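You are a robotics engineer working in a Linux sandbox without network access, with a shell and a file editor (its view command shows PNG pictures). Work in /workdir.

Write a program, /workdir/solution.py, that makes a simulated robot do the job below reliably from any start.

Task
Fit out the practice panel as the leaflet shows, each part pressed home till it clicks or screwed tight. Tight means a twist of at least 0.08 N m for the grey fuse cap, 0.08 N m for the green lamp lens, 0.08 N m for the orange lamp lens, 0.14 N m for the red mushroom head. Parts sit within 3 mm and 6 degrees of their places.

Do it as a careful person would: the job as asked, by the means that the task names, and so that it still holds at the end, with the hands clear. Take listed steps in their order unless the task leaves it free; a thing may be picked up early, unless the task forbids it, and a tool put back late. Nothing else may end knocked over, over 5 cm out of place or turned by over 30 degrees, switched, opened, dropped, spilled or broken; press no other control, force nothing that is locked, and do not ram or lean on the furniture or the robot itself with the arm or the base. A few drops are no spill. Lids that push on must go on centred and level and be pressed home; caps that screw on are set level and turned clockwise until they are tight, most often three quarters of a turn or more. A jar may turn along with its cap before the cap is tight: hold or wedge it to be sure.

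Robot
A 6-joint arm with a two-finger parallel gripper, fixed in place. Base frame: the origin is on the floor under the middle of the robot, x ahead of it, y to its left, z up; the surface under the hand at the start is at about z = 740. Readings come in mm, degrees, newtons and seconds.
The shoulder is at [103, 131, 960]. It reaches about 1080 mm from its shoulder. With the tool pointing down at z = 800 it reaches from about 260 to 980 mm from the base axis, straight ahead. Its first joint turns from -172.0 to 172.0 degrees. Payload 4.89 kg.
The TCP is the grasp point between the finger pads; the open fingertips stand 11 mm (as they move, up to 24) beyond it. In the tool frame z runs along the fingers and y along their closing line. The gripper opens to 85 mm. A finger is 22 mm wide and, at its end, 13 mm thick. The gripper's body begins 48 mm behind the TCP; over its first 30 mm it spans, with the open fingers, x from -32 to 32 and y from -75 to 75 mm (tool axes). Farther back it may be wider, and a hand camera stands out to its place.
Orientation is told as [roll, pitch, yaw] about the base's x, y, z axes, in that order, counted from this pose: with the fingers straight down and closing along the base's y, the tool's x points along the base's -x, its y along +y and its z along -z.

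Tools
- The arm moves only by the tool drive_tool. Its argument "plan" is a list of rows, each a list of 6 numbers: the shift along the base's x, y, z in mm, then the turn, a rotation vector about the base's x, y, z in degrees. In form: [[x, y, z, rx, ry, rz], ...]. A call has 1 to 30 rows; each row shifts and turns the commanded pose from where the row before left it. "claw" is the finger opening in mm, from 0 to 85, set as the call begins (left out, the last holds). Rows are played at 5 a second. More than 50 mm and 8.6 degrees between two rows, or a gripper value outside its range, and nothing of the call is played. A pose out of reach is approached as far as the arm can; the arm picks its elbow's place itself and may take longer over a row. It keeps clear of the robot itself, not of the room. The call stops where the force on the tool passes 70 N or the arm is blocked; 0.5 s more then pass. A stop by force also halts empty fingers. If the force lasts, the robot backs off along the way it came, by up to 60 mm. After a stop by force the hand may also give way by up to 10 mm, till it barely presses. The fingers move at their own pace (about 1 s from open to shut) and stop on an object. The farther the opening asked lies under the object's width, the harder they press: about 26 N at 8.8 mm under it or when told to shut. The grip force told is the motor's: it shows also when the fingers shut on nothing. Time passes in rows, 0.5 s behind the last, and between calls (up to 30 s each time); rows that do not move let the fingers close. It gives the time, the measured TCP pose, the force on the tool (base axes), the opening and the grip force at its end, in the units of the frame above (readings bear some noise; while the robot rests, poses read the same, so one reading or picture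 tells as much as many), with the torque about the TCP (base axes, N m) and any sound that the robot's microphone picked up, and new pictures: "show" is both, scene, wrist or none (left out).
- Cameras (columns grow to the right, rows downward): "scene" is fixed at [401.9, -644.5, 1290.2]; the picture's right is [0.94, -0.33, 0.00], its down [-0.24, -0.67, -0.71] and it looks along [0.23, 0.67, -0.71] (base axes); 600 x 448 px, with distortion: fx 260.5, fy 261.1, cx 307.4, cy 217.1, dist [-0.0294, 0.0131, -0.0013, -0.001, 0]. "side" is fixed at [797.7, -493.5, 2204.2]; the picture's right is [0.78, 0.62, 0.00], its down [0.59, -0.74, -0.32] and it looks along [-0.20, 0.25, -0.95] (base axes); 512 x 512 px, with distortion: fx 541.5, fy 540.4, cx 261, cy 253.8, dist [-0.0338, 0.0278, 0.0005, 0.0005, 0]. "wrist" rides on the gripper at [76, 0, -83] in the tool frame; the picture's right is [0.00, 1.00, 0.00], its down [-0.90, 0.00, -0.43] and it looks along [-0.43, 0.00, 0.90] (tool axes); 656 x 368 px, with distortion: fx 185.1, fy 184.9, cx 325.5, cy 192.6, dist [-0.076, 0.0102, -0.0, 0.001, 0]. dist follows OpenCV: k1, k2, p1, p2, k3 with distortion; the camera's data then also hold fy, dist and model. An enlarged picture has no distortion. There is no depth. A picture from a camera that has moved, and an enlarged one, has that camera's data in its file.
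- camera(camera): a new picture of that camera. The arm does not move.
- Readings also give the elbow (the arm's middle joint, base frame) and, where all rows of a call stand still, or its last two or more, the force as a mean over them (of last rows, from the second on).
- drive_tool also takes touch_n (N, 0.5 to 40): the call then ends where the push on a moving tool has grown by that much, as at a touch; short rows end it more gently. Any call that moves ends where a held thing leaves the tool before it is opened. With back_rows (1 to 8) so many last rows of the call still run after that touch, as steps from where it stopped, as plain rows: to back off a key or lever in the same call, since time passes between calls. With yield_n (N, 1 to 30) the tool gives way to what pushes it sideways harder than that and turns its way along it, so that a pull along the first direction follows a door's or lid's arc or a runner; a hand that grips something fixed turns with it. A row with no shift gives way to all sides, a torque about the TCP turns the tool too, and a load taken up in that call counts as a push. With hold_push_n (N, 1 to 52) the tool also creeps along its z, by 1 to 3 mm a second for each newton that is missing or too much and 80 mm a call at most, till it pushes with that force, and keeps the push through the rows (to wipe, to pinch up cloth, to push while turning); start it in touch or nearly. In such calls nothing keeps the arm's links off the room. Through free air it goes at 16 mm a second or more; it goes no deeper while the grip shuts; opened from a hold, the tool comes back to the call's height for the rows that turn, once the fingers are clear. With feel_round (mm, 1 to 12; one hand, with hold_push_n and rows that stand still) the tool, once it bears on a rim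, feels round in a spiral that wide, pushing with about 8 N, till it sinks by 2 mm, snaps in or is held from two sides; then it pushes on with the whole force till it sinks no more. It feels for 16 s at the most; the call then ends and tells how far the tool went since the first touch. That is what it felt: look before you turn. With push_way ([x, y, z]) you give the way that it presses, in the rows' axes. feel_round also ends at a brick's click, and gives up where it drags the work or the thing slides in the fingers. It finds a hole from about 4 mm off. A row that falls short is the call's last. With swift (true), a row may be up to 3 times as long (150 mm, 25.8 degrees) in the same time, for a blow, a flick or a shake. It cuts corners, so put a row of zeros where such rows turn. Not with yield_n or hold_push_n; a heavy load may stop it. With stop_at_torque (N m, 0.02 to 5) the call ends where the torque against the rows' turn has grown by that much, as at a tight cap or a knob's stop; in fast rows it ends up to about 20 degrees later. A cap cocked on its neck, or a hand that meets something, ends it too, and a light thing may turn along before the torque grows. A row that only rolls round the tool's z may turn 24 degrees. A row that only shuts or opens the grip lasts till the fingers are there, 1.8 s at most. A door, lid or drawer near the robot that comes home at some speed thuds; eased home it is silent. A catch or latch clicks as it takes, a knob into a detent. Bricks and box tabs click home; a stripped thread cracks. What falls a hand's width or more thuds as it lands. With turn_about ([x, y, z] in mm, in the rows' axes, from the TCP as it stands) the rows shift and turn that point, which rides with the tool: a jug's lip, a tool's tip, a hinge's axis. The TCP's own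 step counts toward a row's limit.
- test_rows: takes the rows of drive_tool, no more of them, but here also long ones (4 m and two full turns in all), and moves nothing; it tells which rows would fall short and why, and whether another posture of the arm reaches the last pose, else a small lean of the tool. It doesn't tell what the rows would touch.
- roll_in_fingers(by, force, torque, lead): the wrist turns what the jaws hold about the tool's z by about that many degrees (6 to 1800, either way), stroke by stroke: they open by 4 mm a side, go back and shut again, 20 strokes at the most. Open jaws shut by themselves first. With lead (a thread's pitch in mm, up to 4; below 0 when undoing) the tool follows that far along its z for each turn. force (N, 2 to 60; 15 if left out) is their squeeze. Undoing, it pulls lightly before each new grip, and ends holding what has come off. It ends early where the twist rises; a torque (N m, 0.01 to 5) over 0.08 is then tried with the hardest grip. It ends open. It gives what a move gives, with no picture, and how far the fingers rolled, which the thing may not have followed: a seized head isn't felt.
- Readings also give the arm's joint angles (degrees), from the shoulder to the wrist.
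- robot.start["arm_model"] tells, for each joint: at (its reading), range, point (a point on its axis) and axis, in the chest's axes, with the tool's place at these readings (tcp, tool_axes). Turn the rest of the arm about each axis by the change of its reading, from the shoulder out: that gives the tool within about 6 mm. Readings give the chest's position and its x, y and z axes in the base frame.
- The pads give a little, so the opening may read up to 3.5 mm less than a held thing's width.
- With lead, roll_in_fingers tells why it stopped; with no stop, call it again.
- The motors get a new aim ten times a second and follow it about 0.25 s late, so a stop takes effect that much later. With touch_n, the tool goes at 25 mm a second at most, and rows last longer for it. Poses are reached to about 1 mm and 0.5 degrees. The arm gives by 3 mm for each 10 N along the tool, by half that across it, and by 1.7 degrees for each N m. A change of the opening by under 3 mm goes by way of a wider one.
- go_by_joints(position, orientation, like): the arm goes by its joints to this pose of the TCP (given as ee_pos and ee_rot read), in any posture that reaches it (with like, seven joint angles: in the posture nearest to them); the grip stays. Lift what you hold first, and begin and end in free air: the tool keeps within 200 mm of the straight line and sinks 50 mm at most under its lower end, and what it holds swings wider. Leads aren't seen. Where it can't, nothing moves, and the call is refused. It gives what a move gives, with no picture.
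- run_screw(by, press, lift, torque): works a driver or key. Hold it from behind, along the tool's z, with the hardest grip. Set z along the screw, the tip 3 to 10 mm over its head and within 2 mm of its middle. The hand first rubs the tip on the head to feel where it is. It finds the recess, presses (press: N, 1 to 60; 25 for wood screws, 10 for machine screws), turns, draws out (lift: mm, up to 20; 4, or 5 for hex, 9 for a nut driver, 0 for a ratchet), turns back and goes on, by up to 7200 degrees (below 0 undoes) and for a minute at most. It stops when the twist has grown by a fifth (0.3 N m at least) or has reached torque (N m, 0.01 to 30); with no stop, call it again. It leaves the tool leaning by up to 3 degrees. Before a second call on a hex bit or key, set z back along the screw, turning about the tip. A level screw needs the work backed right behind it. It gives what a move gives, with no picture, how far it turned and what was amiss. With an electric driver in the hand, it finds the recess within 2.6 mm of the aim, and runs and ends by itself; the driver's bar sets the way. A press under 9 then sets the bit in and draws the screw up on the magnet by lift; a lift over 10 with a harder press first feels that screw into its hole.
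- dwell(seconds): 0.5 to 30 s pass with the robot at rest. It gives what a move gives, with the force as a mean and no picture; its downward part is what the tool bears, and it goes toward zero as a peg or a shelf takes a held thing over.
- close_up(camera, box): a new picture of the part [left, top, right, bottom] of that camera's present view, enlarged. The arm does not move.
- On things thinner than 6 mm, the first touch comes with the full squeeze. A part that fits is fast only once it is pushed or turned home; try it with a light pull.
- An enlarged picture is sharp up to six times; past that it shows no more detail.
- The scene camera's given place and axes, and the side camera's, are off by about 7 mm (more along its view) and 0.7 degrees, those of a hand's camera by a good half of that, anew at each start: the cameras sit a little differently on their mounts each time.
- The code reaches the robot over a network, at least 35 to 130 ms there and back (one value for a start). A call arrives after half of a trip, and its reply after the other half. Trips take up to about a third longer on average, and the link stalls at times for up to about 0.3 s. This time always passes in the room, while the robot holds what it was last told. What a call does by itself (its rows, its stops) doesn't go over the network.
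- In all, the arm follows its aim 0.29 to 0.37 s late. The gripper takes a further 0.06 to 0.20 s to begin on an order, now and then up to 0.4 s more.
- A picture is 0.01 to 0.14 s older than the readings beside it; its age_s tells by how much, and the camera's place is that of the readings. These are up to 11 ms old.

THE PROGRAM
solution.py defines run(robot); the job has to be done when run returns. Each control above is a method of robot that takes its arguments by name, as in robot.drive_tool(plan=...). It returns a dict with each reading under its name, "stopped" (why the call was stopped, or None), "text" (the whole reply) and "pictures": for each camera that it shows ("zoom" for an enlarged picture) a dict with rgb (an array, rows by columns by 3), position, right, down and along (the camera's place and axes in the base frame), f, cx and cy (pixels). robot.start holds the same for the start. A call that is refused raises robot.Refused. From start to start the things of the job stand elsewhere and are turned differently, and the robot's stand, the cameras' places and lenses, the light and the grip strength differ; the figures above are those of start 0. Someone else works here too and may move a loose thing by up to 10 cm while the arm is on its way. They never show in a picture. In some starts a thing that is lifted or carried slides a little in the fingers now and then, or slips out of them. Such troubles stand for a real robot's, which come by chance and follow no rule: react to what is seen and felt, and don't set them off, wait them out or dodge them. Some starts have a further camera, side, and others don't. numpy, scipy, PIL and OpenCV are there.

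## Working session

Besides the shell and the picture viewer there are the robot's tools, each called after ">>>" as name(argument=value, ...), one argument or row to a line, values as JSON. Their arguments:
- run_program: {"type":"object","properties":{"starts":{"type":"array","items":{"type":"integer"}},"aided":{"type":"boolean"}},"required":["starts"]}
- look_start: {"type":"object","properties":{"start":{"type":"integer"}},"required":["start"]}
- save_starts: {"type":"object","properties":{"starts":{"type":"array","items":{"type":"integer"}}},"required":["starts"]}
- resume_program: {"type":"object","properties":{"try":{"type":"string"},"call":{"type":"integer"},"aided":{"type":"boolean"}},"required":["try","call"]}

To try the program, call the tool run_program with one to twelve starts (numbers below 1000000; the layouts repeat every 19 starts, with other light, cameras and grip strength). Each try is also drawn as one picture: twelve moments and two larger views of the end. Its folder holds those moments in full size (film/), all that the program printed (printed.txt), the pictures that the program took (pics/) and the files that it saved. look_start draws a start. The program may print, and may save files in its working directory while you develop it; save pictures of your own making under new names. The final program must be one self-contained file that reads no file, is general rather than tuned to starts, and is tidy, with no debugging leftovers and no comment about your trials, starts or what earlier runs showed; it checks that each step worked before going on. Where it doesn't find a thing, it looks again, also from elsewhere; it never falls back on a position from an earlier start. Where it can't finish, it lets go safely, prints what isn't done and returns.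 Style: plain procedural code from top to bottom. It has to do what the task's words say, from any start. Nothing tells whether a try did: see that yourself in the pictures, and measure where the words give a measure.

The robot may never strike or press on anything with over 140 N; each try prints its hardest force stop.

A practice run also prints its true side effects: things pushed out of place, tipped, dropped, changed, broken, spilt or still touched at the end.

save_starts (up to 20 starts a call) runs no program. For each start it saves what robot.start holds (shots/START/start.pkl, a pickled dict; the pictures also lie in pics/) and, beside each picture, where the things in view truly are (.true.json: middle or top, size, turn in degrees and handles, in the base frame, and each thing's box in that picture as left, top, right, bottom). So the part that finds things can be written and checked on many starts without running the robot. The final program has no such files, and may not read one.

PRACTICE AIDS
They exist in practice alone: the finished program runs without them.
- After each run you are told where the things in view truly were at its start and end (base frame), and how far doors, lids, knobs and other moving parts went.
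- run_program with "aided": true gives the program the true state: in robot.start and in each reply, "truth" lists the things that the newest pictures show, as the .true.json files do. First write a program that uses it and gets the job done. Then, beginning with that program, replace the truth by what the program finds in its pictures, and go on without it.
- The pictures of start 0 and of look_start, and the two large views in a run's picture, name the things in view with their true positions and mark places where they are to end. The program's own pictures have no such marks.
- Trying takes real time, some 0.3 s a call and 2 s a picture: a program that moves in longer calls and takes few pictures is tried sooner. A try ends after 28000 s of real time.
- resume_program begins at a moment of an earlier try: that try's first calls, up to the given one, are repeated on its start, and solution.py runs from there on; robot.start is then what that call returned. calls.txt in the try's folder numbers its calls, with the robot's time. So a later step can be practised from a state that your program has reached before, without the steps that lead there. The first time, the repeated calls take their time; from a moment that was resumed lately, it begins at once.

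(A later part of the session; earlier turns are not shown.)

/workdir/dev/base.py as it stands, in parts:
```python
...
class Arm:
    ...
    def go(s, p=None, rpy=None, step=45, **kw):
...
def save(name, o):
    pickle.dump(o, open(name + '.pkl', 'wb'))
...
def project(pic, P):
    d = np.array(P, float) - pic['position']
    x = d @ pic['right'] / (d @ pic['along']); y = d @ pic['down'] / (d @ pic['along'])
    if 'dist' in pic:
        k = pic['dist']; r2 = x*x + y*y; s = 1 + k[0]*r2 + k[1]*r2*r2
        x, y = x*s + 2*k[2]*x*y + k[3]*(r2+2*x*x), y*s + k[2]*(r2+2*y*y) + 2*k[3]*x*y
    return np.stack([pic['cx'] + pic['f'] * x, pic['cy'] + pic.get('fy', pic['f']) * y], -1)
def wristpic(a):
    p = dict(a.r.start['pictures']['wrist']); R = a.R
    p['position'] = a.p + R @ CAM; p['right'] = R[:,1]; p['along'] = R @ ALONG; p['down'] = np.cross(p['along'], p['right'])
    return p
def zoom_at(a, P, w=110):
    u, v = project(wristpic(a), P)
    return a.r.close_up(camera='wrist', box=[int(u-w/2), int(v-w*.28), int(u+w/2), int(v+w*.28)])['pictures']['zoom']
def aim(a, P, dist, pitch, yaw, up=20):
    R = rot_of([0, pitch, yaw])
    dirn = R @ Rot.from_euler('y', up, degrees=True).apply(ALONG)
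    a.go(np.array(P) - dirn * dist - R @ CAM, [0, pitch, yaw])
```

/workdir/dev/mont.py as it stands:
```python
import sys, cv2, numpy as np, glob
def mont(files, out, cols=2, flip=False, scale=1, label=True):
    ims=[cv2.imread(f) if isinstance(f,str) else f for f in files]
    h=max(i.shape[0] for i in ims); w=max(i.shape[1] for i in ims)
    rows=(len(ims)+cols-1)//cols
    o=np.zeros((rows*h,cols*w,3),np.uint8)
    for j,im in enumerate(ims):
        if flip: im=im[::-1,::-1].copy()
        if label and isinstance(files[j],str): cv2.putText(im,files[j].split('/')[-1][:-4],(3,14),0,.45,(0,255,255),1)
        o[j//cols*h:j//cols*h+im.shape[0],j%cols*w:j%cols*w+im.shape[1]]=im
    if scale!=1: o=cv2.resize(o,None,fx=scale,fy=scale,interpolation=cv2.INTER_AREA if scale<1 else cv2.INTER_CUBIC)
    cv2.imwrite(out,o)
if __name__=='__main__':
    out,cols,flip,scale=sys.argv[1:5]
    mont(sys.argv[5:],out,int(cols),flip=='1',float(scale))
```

View /workdir/pics/a.png

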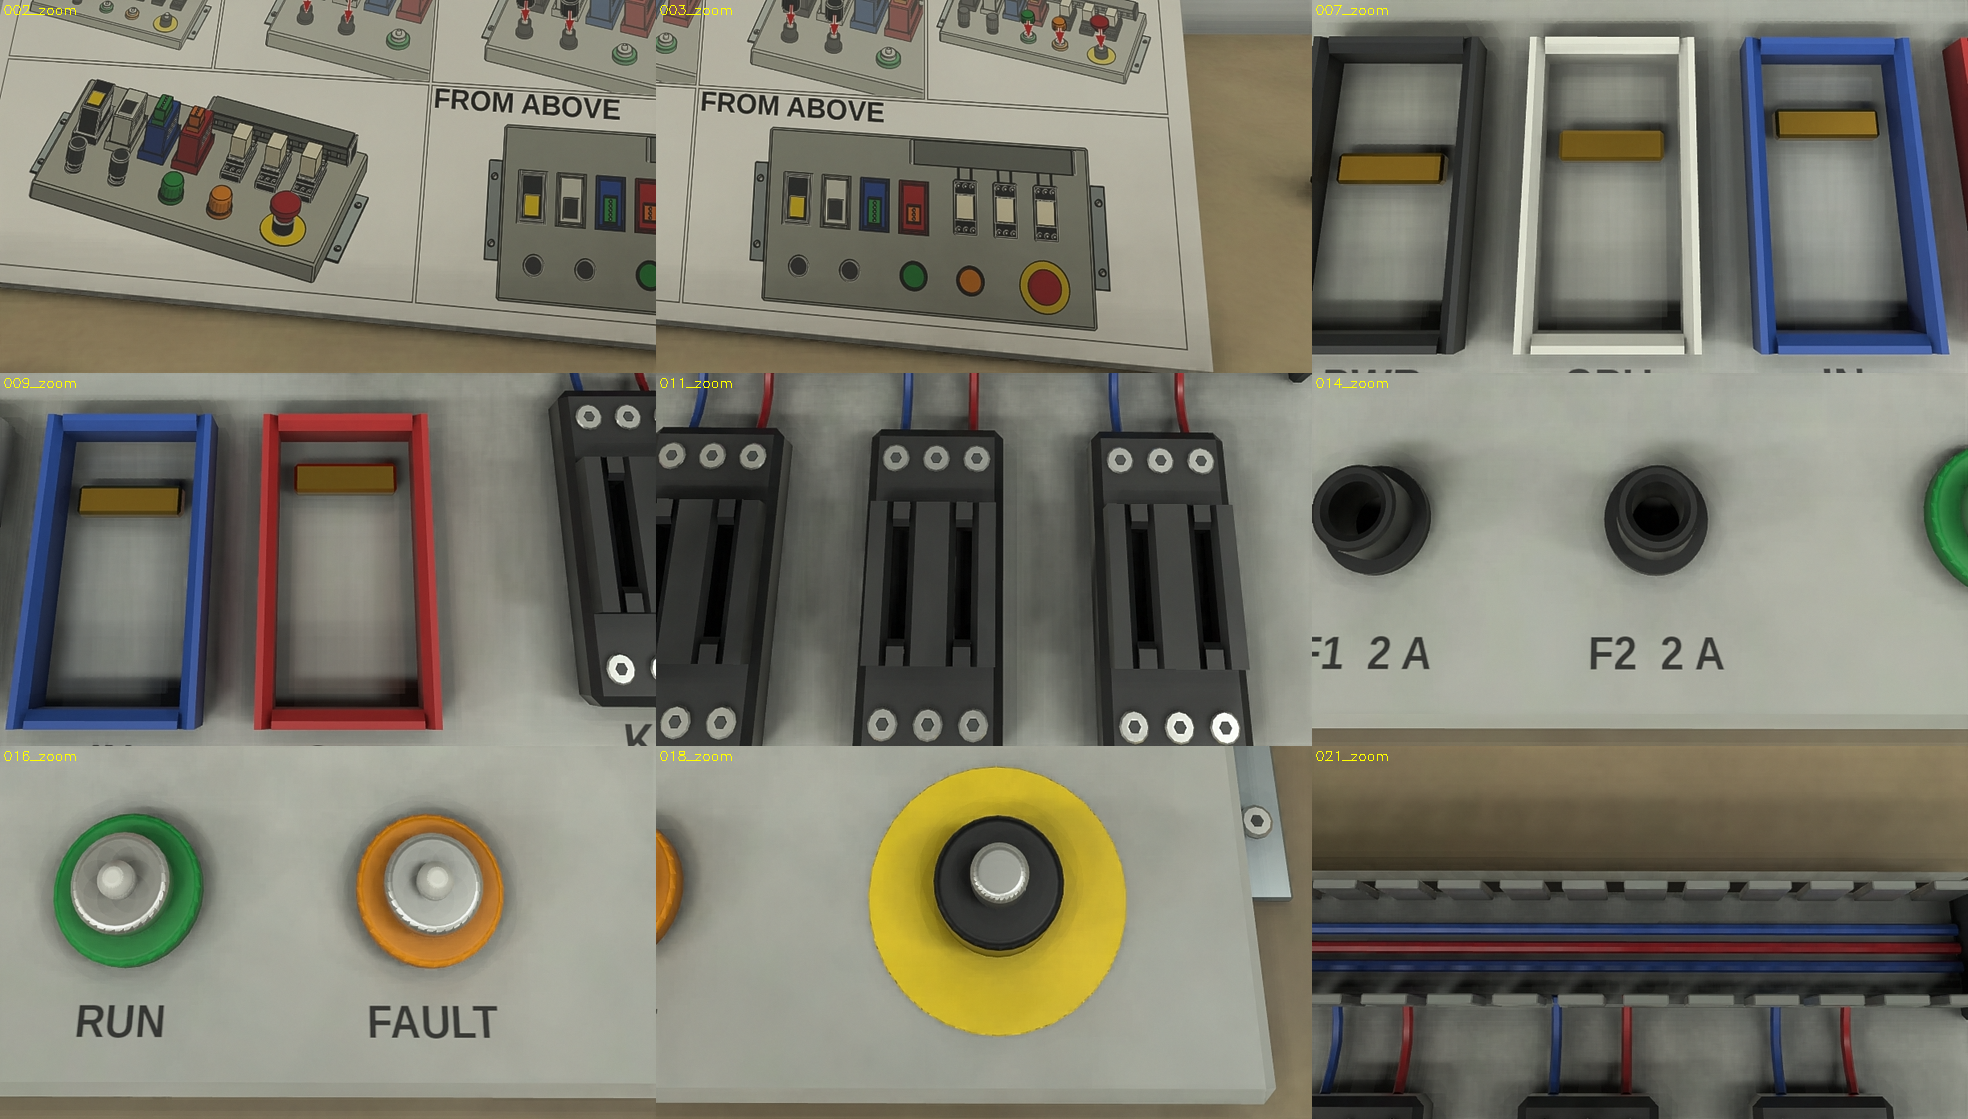

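View /workdir/pics/b.png

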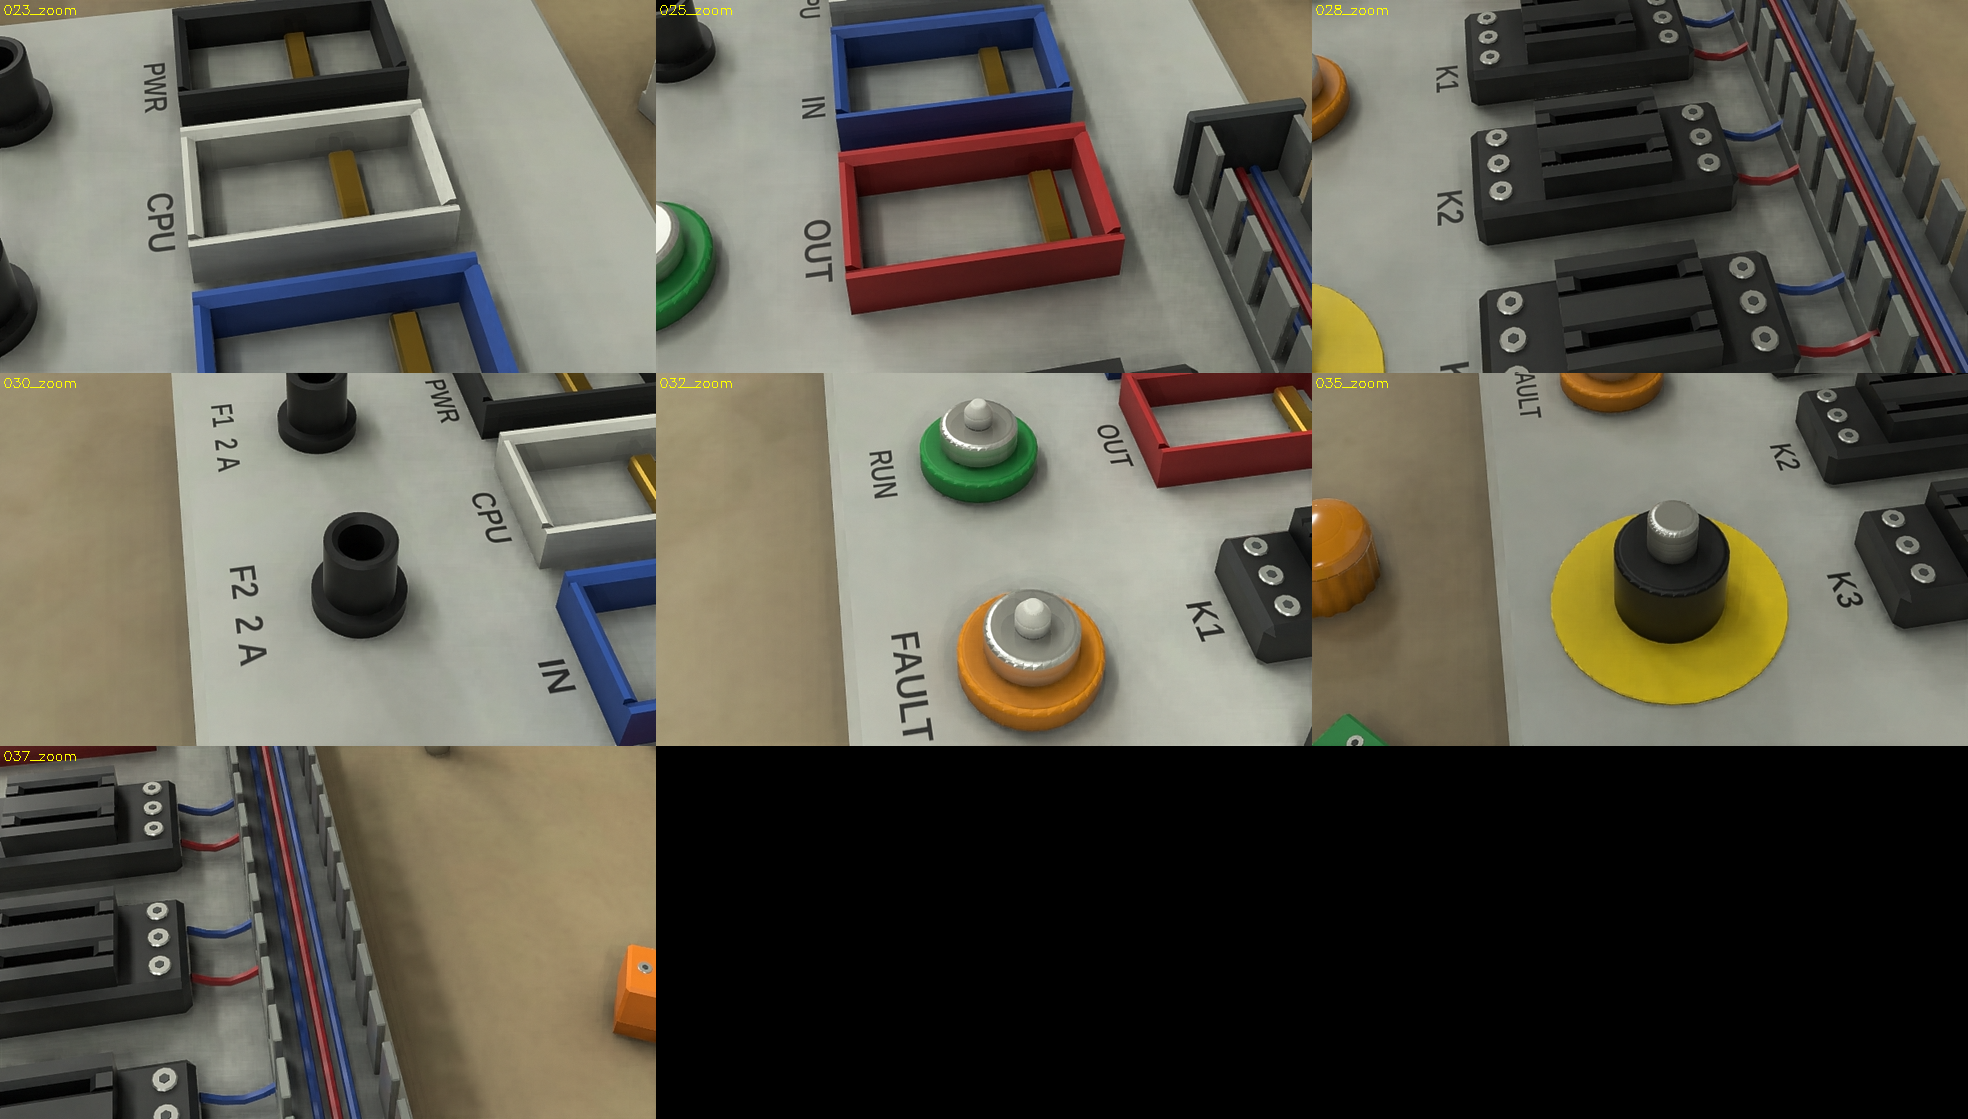

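View /workdir/pics/c.png

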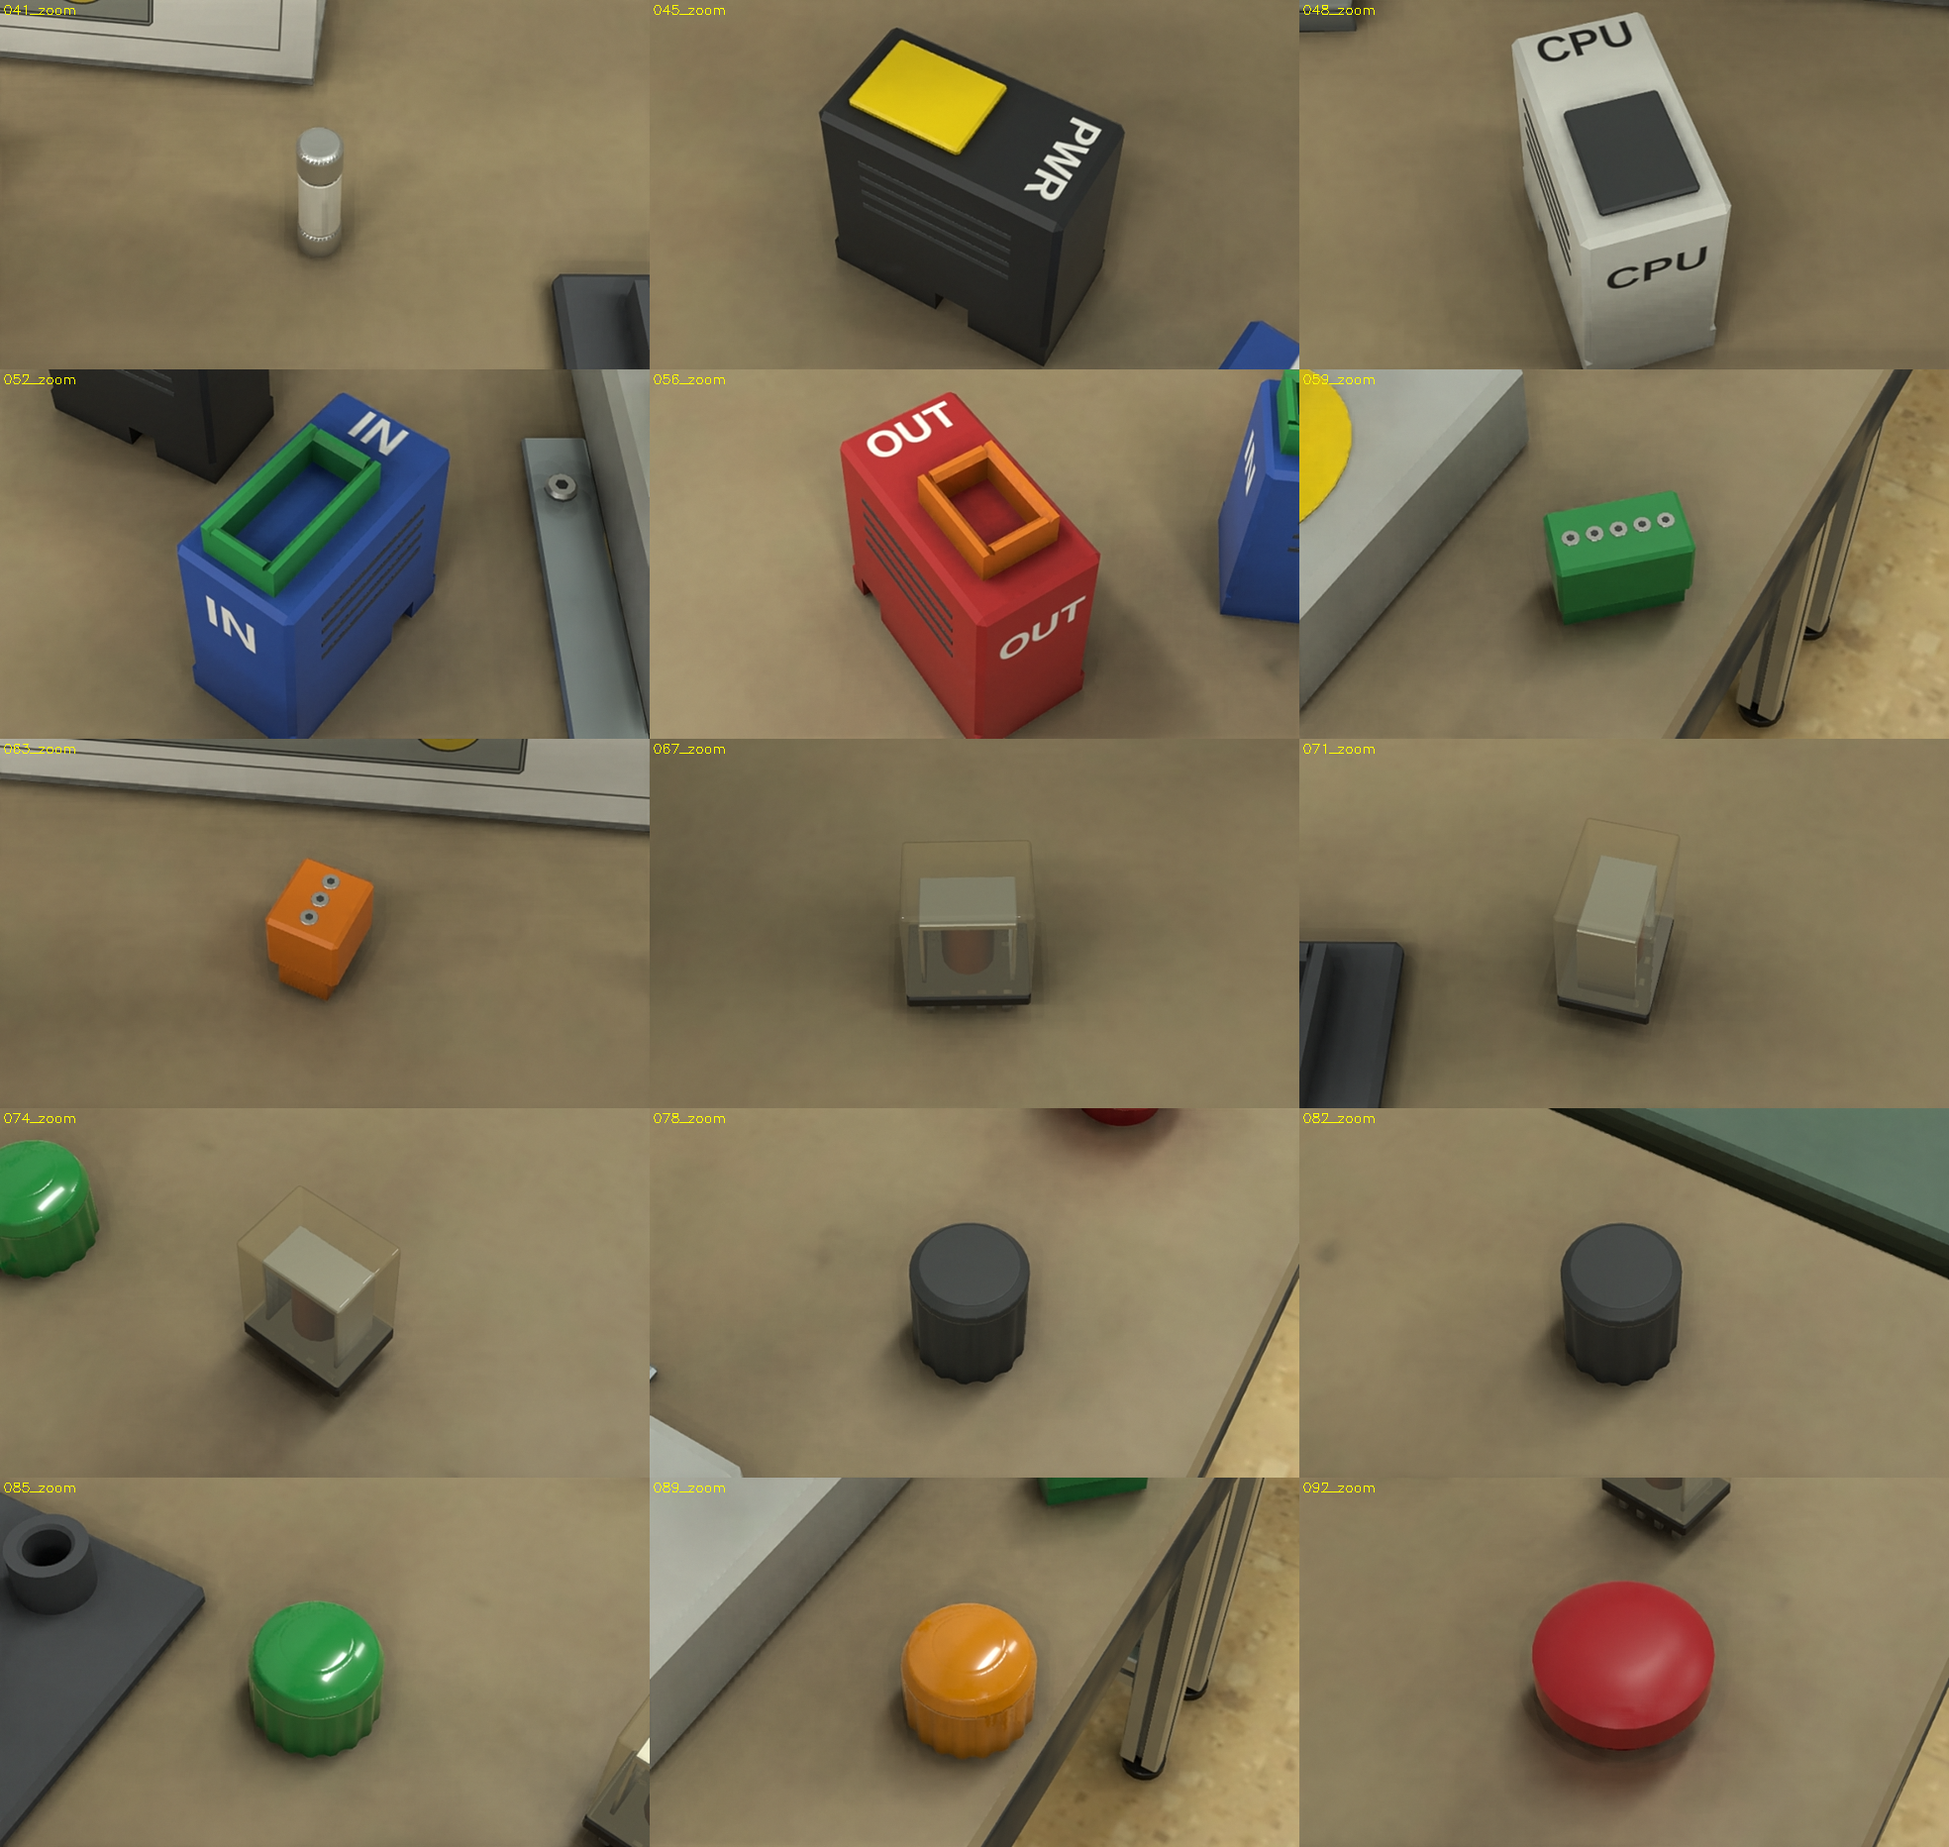

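```bash
cd /workdir; cat > dev/ortho0.py <<'EOF'
import sys; sys.path.insert(0,'dev')
from base import *
import json,glob
from mont import mont
ims=[]
for i in range(19):
    s=pickle.load(open(f'shots/{i}/start.pkl','rb'))
    p=s['pictures']['side']
    xs=np.arange(1300,-100,-3.5); ys=np.arange(900,-800,-3.5)
    X,Y=np.meshgrid(xs,ys,indexing='ij')
    uv=project(p,np.stack([X,Y,np.full_like(X,750)],-1)).astype(np.float32)
    o=cv2.remap(p['rgb'][...,::-1],uv[...,0],uv[...,1],cv2.INTER_LINEAR).copy()
    cv2.circle(o,(int(900/3.5),int(1240/3.5)),int(915/3.5),(255,0,255),1)
    cv2.putText(o,str(i),(5,25),0,1,(0,255,255),2)
    ims.append(o)
mont(ims,'pics/a.png',4)
EOF
python3 dev/ortho0.py
```

```text
(no output)
```

View /workdir/pics/a.png

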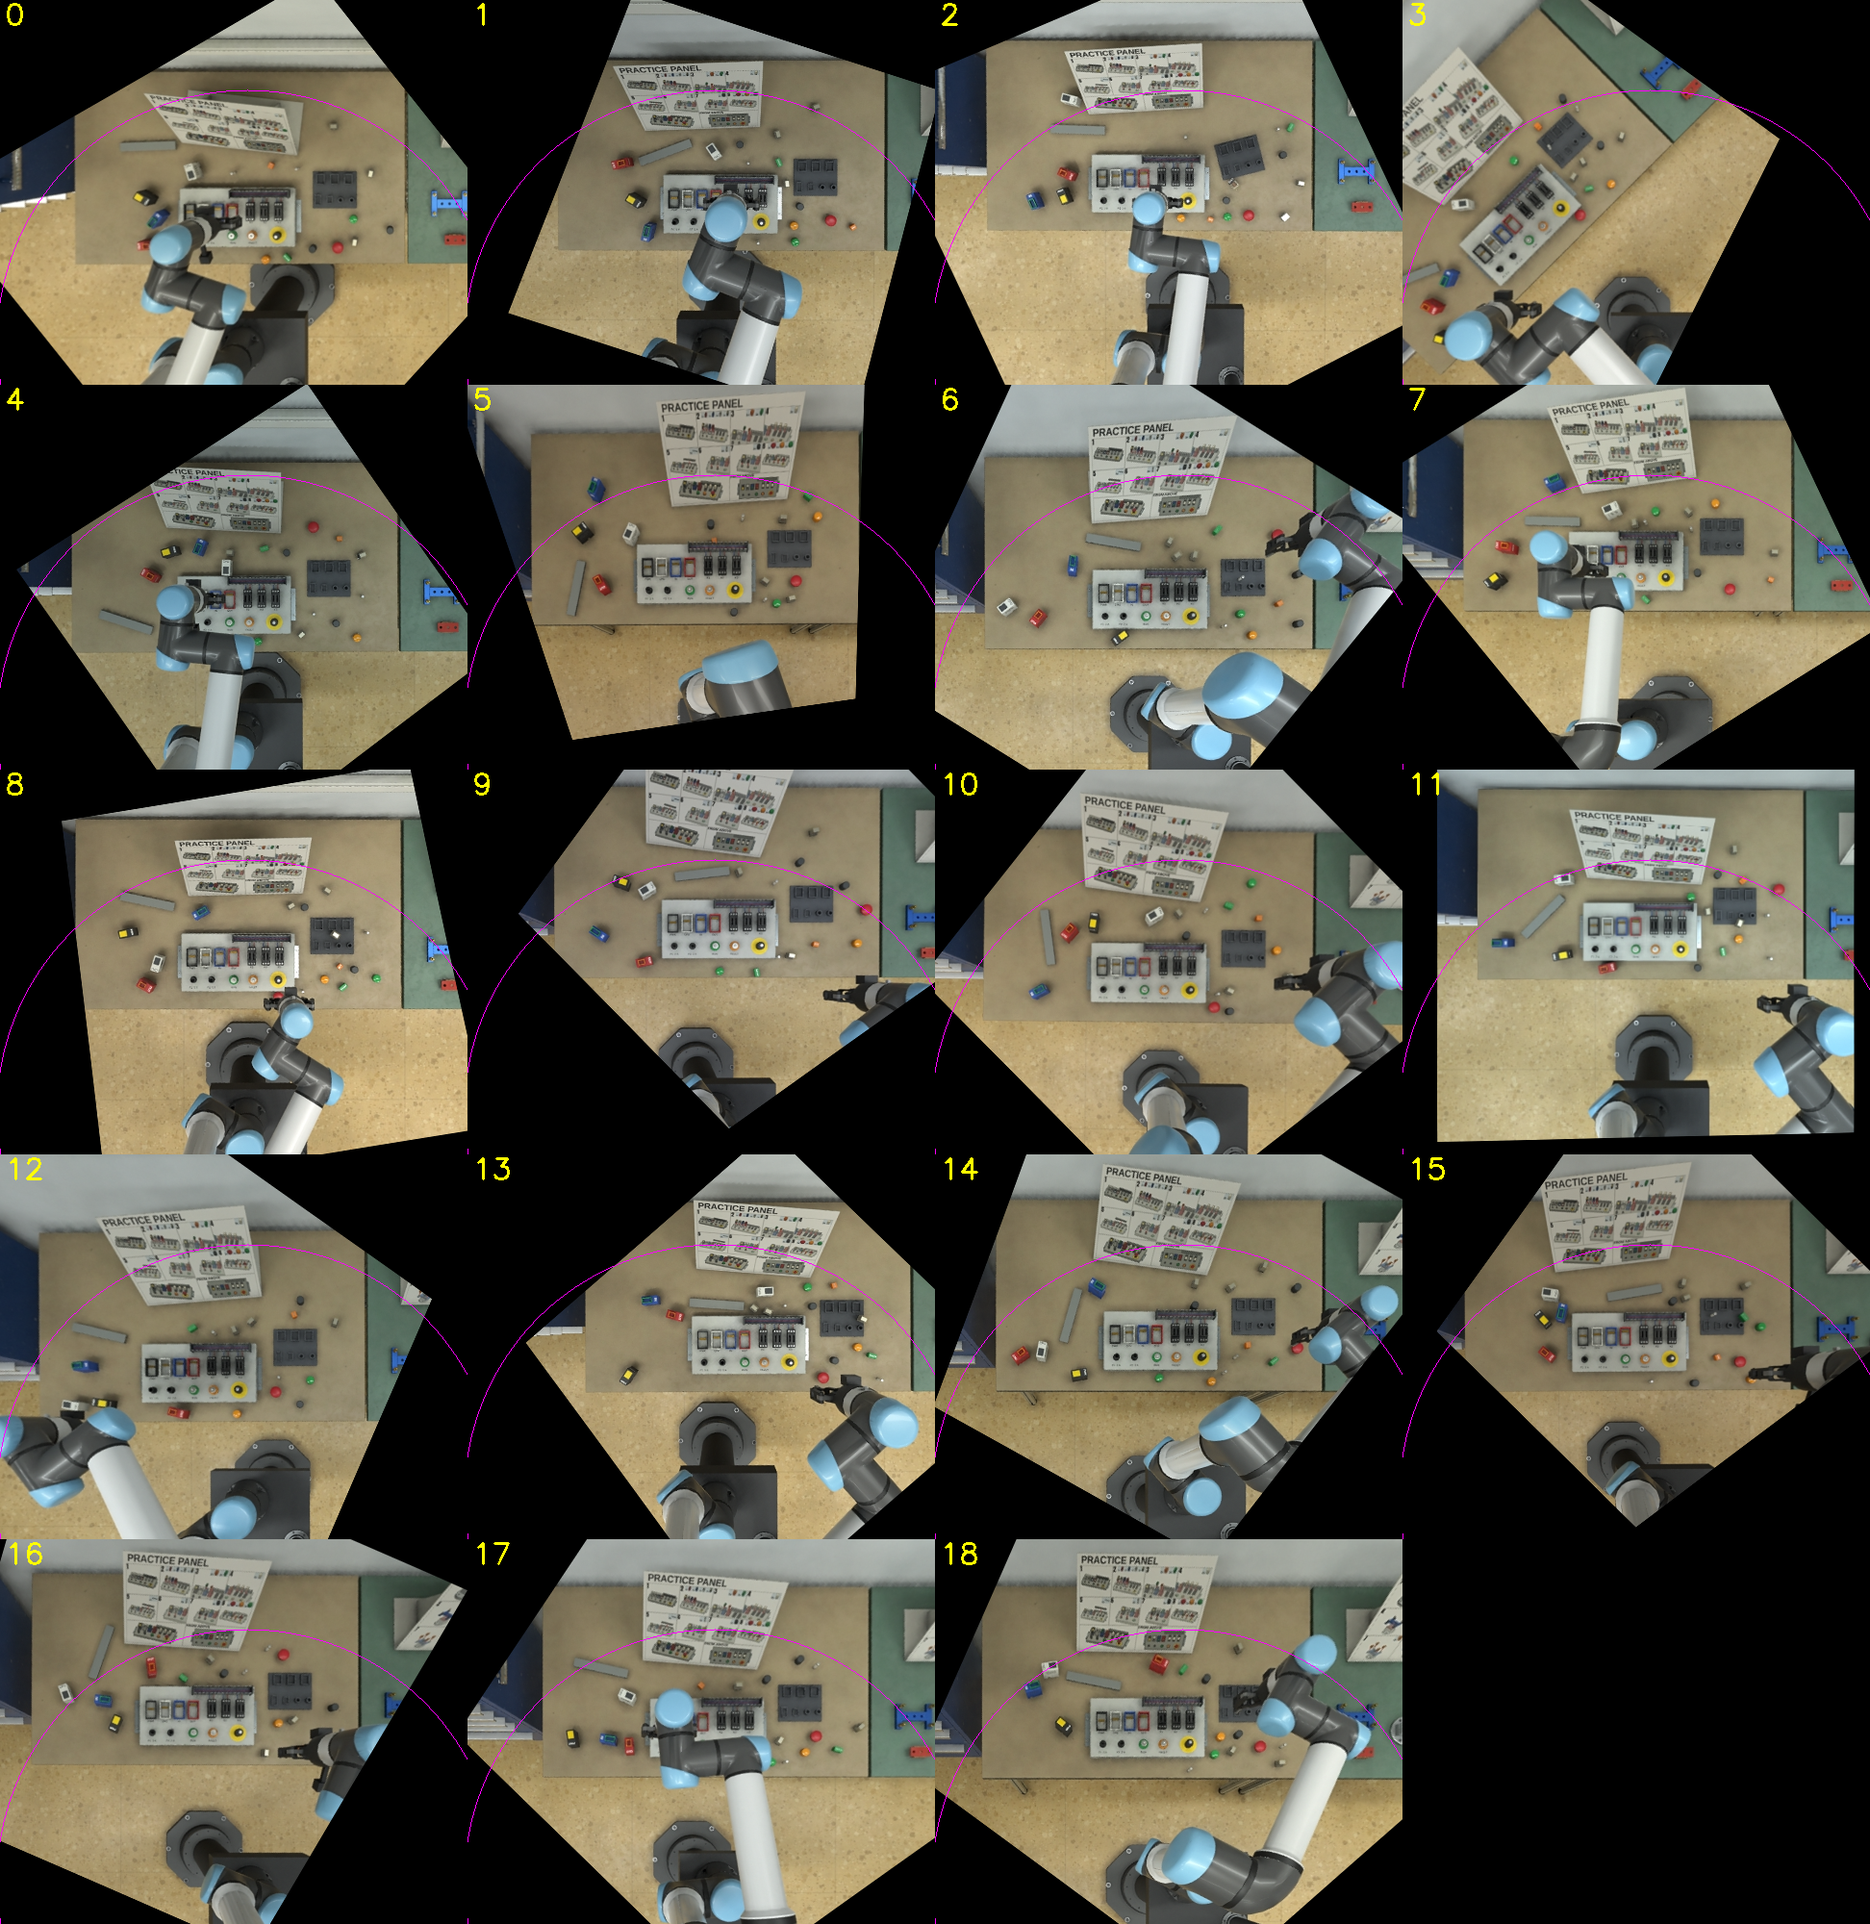

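```bash
cd /workdir; cat > dev/util.py <<'EOF'
import json, glob, cv2, numpy as np
def loadpic(f):
    p=json.load(open(f[:-4]+'.json'))
    for k in ('position','right','down','along','dist'):
        if k in p: p[k]=np.array(p[k],float)
    p['rgb']=cv2.imread(f)[...,::-1].copy(); p['file']=f
    return p
EOF
cat > dev/ba0.py <<'EOF'
import sys; sys.path.insert(0,'dev')
from util import *
from scipy.optimize import least_squares
from scipy.spatial.transform import Rotation as Rot
def P(n): return loadpic(f'runs/004_start0/pics/{n:03d}_zoom.png')
def uv(x,y): return np.array([655-x%656,372-y%373],float)
F={
'K2 rear L':[(11,895,457),(28,1692,112),(37,157,911)],
'K2 rear M':[(11,936,458),(28,1700,136),(37,158,937)],
'K2 rear R':[(11,977,458),(28,1709,162),(37,159,965)],
'K2 front L':[(11,882,724),(28,1496,137)],
'K2 front M':[(11,927,724),(28,1498,163)],
'K2 front R':[(11,973,725),(28,1500,190)],
'K3 rear L':[(11,1120,460),(28,1742,267),(37,164,1078)],
'K3 rear M':[(11,1160,460),(28,1753,301)],
'K3 front L':[(11,1133,726),(28,1510,302),(35,1893,518)],
'K3 front M':[(11,1180,726),(28,1513,339),(35,1908,544)],
'K1 rear L':[(9,588,416),(11,672,455),(37,152,788)],
'K1 rear M':[(9,628,416),(11,712,455),(37,152,807),(28,1662,17)],
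'K1 front L':[(9,621,669),(28,1486,17),(32,1255,545)],
'K1 front R':[(11,721,722),(28,1490,57),(32,1287,605)],
'F2 top':[(14,1656,508),(30,360,542)],
'green tip':[(16,115,878),(32,977,403)],
'orange tip':[(16,435,880),(32,1032,604)],
'stud top':[(18,999,870),(35,1673,518)],
'yellow':[(18,997,898),(35,1669,602)],
'OUT outer rear R':[(9,428,414),(25,1123,234)],
'OUT outer rear L':[(9,265,414),(25,1085,122)],
'OUT outer front R':[(9,442,729),(25,845,274)],
'OUT outer front L':[(9,254,728),(25,839,152)],
'OUT foot front R':[(9,430,703),(25,852,313)],
'CPU outer rear L':[(7,1531,37),(23,421,100)],
'CPU outer front R':[(7,1701,353),(23,188,251)],
'CPU bar':[(7,1612,143),(23,351,188)],
'OUT bar':[(9,346,476),(25,1050,209)],
}
pics={n:P(n) for f in F.values() for n,_,_ in f}
def proj(p,X,c):
    R=np.c_[p['right'],p['down'],p['along']]; pos=p['position']+R@c[:3]; R=R@Rot.from_rotvec(c[3:]*1e-3).as_matrix()
    d=(X-pos)@R; return np.array([p['cx'],p['cy']])+p['f']*d[:2]/d[2]
def res(v):
    r=[]
    for i,f in enumerate(F.values()):
        for n,x,y in f: r+=list(proj(pics[n],v[6+3*i:9+3*i],v[:6])-uv(x,y))
    return np.r_[r,v[:3]/4,v[3:6]/7]
s=least_squares(res,np.r_[np.zeros(6),np.tile([520,0,790.],len(F))],loss='soft_l1')
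print(s.x[:6].round(2),np.sqrt(np.mean(s.fun**2)))
for i,k in enumerate(F): print(k,s.x[6+3*i:9+3*i].round(1))
EOF
python3 dev/ba0.py
```

```text
[ -0.54   2.71 -10.23  -1.99   3.48  -1.65] 1.4767074606377675
K2 rear L [557.4 -60.6 782.5]
K2 rear M [557.3 -69.8 782.8]
K2 rear R [557.4 -79.  782.9]
K2 front L [505.2 -60.9 783. ]
K2 front M [505.3 -69.8 782.8]
K2 front R [505.2 -78.9 783.1]
K3 rear L [ 557.3 -110.8  782.9]
K3 rear M [ 557.3 -119.8  783. ]
K3 front L [ 505.4 -110.7  782.6]
K3 front M [ 505.5 -119.9  783. ]
K1 rear L [557.5 -10.6 782.4]
K1 rear M [557.4 -19.7 782.8]
K1 front L [505.3 -10.5 783.1]
K1 front R [505.3 -29.  783.1]
F2 top [446.5 125.6 788.9]
green tip [446.   44.2 792. ]
orange tip [446.1 -24.4 791.1]
stud top [ 446.8 -114.7  797.5]
yellow [ 445.7 -114.7  766.5]
OUT outer rear R [557.8  26.4 783.6]
OUT outer rear L [558.4  64.  781.9]
OUT outer front R [494.5  26.7 783.1]
OUT outer front L [494.6  64.4 781.9]
OUT foot front R [498.1  27.3 766.2]
CPU outer rear L [558.5 164.2 781.5]
CPU outer front R [494.4 126.4 780.3]
CPU bar [536.1 145.3 772. ]
OUT bar [545.7  45.2 772.1]
```

```bash
cd /workdir; cat > dev/truths.py <<'EOF'
import json,glob,math
def truth(i):
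    seen={}
    for f in glob.glob(f'/workdir/shots/{i%19}/pics/*.true.json'):
        for t in json.load(open(f))['things']: seen[(t['name'],tuple(t['centre']))]=t
    return list(seen.values())
if __name__=='__main__':
  for i in range(19):
    T=truth(i); o=[]
    for t in T:
        x,y,z=t['centre']; r=math.hypot(x-60,y)
        if r>890 or r<330: o.append((t['name'],int(r),int(math.degrees(math.atan2(y,x-60))),t['yaw'],t['tilt']))
    d=min((math.dist(a['centre'][:2],b['centre'][:2]),a['name'],b['name']) for a in T for b in T if a is not b)
    print(i,o,'| closest',round(d[0]),d[1:])
EOF
python3 dev/truths.py; python3 -c "
import pickle
for i in (3,9):
    print(pickle.load(open(f'/workdir/shots/{i}/start.pkl','rb'))['arm_model'])"
```

```text
0 [('orange lamp lens', 302, -12, -99.0, 0)] | closest 65 ('clear relay', 'red mushroom head')
1 [('clear relay', 922, -23, 19.0, 0)] | closest 60 ('green lamp lens', 'orange lamp lens')
2 [('white processor module', 942, 25, 166.0, 0)] | closest 49 ('green terminal block', 'white fuse')
3 [('grey fuse cap', 926, 19, 70.0, 0)] | closest 62 ('clear relay', 'clear relay')
4 [('green lamp lens', 320, -9, -150.0, 0)] | closest 57 ('clear relay', 'white processor module')
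5 [('blue input module', 949, 26, -111.0, 0), ('green terminal block', 892, -21, 140.0, 0)] | closest 45 ('green lamp lens', 'white fuse')
6 [] | closest 58 ('clear relay', 'clear relay')
7 [('blue input module', 939, 20, 23.0, 0)] | closest 40 ('clear relay', 'white fuse')
8 [] | closest 49 ('clear relay', 'grey fuse cap')
9 [('clear relay', 1068, -20, 12.0, 0), ('grey fuse cap', 948, -19, 137.0, 0), ('grey fuse cap', 939, -30, 113.0, 0), ('red mushroom head', 912, -37, -167.0, 0)] | closest 49 ('clear relay', 'white fuse')
10 [] | closest 46 ('clear relay', 'white fuse')
11 [('orange terminal block', 904, -22, 141.0, 90), ('clear relay', 997, -18, 93.0, 0), ('grey fuse cap', 893, -16, 72.0, 0), ('red mushroom head', 932, -30, 41.0, 0)] | closest 57 ('clear relay', 'orange lamp lens')
12 [('orange lamp lens', 306, 8, -157.0, 0)] | closest 53 ('red mushroom head', 'white fuse')
13 [] | closest 53 ('clear relay', 'clear relay')
14 [] | closest 54 ('orange lamp lens', 'white fuse')
15 [] | closest 48 ('clear relay', 'grey fuse cap')
16 [('white processor module', 933, 43, -71.0, 0)] | closest 52 ('clear relay', 'orange lamp lens')
17 [] | closest 46 ('green lamp lens', 'white fuse')
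18 [('white processor module', 893, 32, 9.0, 0)] | closest 61 ('clear relay', 'green lamp lens')
{'at': [44.84, -11.93, 0.0, 111.42, 99.49, 90.0, 44.84], 'range': [[-170.0, 170.0], [-95.0, 112.0], [0.0, 0.0], [2.0, 164.0], [-66.0, 273.0], [-170.0, 170.0], [-175.0, 175.0]], 'point': [[60.0, 0.0, 0.0], [-37.3, 97.9, 0.0], [-37.3, 97.9, 0.0], [-7.2, -57.0, 415.8], [266.9, 215.7, 351.2], [177.4, 305.7, 351.2], [248.3, 376.2, 251.2]], 'axis': [[0.0, 0.0, 1.0], [-0.7051, 0.7091, 0.0], [0.0, 0.0, 0.0], [-0.7051, 0.7091, 0.0], [0.7051, -0.7091, 0.0], [-0.7091, -0.7051, 0.0], [0.0, 0.0, -1.0]], 'slides': [False, False, False, False, False, False, False], 'tcp': [248.3, 376.2, 109.2], 'tool_axes': [[-1.0, 0.0, 0.0], [0.0, 1.0, 0.0], [0.0, 0.0, -1.0]]}
{'at': [-51.63, 7.0, 0.0, 101.51, 108.51, 90.0, -51.63], 'range': [[-170.0, 170.0], [-95.0, 112.0], [0.0, 0.0], [2.0, 164.0], [-66.0, 273.0], [-170.0, 170.0], [-175.0, 175.0]], 'point': [[60.0, 0.0, 0.0], [168.2, 85.7, 0.0], [168.2, 85.7, 0.0], [97.7, -36.3, 421.8], [328.4, -327.7, 297.4], [428.0, -248.9, 297.4], [490.0, -327.3, 197.4]], 'axis': [[0.0, 0.0, 1.0], [0.784, 0.6207, 0.0], [0.0, 0.0, 0.0], [0.784, 0.6207, 0.0], [-0.784, -0.6207, 0.0], [-0.6207, 0.784, 0.0], [0.0, 0.0, -1.0]], 'slides': [False, False, False, False, False, False, False], 'tcp': [490.1, -327.3, 55.3], 'tool_axes': [[-1.0, 0.0, 0.0], [0.0, 1.0, 0.0], [0.0, 0.0, -1.0]]}
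```

```bash
cd /workdir; cat dev/base.py > solution.py; cat >> solution.py <<'EOF'
def settle(a): a.last = a.r.drive_tool(plan=[[0]*6]*2)
def run(robot):
    a = Arm(robot)
    log = []
    def shot(tag, P, dist, pitch, yaw, up, ws):
        aim(a, P, dist, pitch, yaw, up); settle(a)
        for Q, w in ws: log.append((tag, zoom_at(a, Q, w), dict(a.last)))
    A, B, C, D = [520,130,780], [520,-60,780], [445,150,785], [445,-60,785]
    for pitch, yaw in ((25,0),(-15,0),(-20,70),(20,90),(-20,-70),(20,-90),(0,-150),(0,130)):
        shot('panel', [510,30,780], 300, pitch, yaw, 10, [(A,150),(B,150)])
    a.go([560,0,1050],[0,0,0])
    for t in robot.start['truth']:
        P = t['centre']
        if t['name'] in ('white fuse','grey fuse cap') and P[1]>-300 and P[1]<0: continue
        az = np.degrees(np.arctan2(P[1],P[0]))
        for pitch, dy in ((-25,-50),(-25,50),(15,0)):
            if P[0]<400 and pitch<0: dy*=1.8
            shot(t['name'], P, 220, pitch, az+dy, 5, [(P,110)])
        a.go(a.p+[0,0,60])
    for pitch, yaw in ((-25,-30),(-25,70),(15,0)):
        shot('cover', [760,360,745], 260, pitch, yaw, 5, [([760,360,745],170)])
    a.go([560,0,1050],[0,0,0])
    for pitch, yaw in ((-25,-70),(-25,30),(15,0)):
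        shot('tray', [600,-320,745], 260, pitch, yaw, 5, [([600,-320,745],170)])
    save('log', log)
EOF
```

```text
(no output)
```

>>> run_program(
  starts=[0],
  aided=true,
)

```text
start 0: the program ran to its end; ended at 238 s after 192 calls; force stops 0; side effects: none; picture: runs/005_start0/film.png
truly, at the start (base frame, mm): white fuse middle [669.0, 47.0, 759.0], turned 164.0 degrees; white fuse middle [683.0, -182.0, 759.0], turned 109.0 degrees; black power module middle [581.0, 355.0, 769.0], turned 150.0 degrees; white processor module middle [675.0, 184.0, 769.0], turned -73.0 degrees; blue input module middle [506.0, 310.0, 772.0], turned -128.0 degrees; red output module middle [417.0, 342.0, 772.0], turned 3.0 degrees; green terminal block middle [363.0, -145.0, 752.0], turned -46.0 degrees; orange terminal block middle [695.0, -88.0, 752.0], turned -116.0 degrees; clear relay middle [834.0, -314.0, 760.0], turned 1.0 degrees; clear relay middle [665.0, -446.0, 760.0], turned 77.0 degrees; clear relay middle [420.0, -388.0, 760.0], turned 81.0 degrees; grey fuse cap middle [394.0, -237.0, 754.0], turned -31.0 degrees; grey fuse cap middle [461.0, -515.0, 754.0], turned -72.0 degrees; green lamp lens middle [500.0, -383.0, 751.0], turned -98.0 degrees; orange lamp lens middle [355.0, -67.0, 751.0], turned -99.0 degrees; red mushroom head middle [399.0, -327.0, 754.0], turned -75.0 degrees
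truly, at the end (base frame, mm): white fuse middle [669.0, 47.0, 759.0], turned 164.0 degrees; white fuse middle [683.0, -182.0, 759.0], turned 109.0 degrees; black power module middle [581.0, 355.0, 769.0], turned 150.0 degrees; white processor module middle [675.0, 184.0, 769.0], turned -73.0 degrees; blue input module middle [506.0, 310.0, 772.0], turned -128.0 degrees; red output module middle [417.0, 342.0, 772.0], turned 3.0 degrees; green terminal block middle [363.0, -145.0, 752.0], turned -46.0 degrees; orange terminal block middle [695.0, -88.0, 752.0], turned -116.0 degrees; clear relay middle [834.0, -314.0, 760.0], turned 1.0 degrees; clear relay middle [665.0, -446.0, 760.0], turned 77.0 degrees; clear relay middle [420.0, -388.0, 760.0], turned 81.0 degrees; grey fuse cap middle [394.0, -237.0, 754.0], turned -31.0 degrees; grey fuse cap middle [461.0, -515.0, 754.0], turned -72.0 degrees; green lamp lens middle [500.0, -383.0, 751.0], turned -98.0 degrees; orange lamp lens middle [355.0, -67.0, 751.0], turned -99.0 degrees; red mushroom head middle [399.0, -327.0, 754.0], turned -75.0 degrees
```

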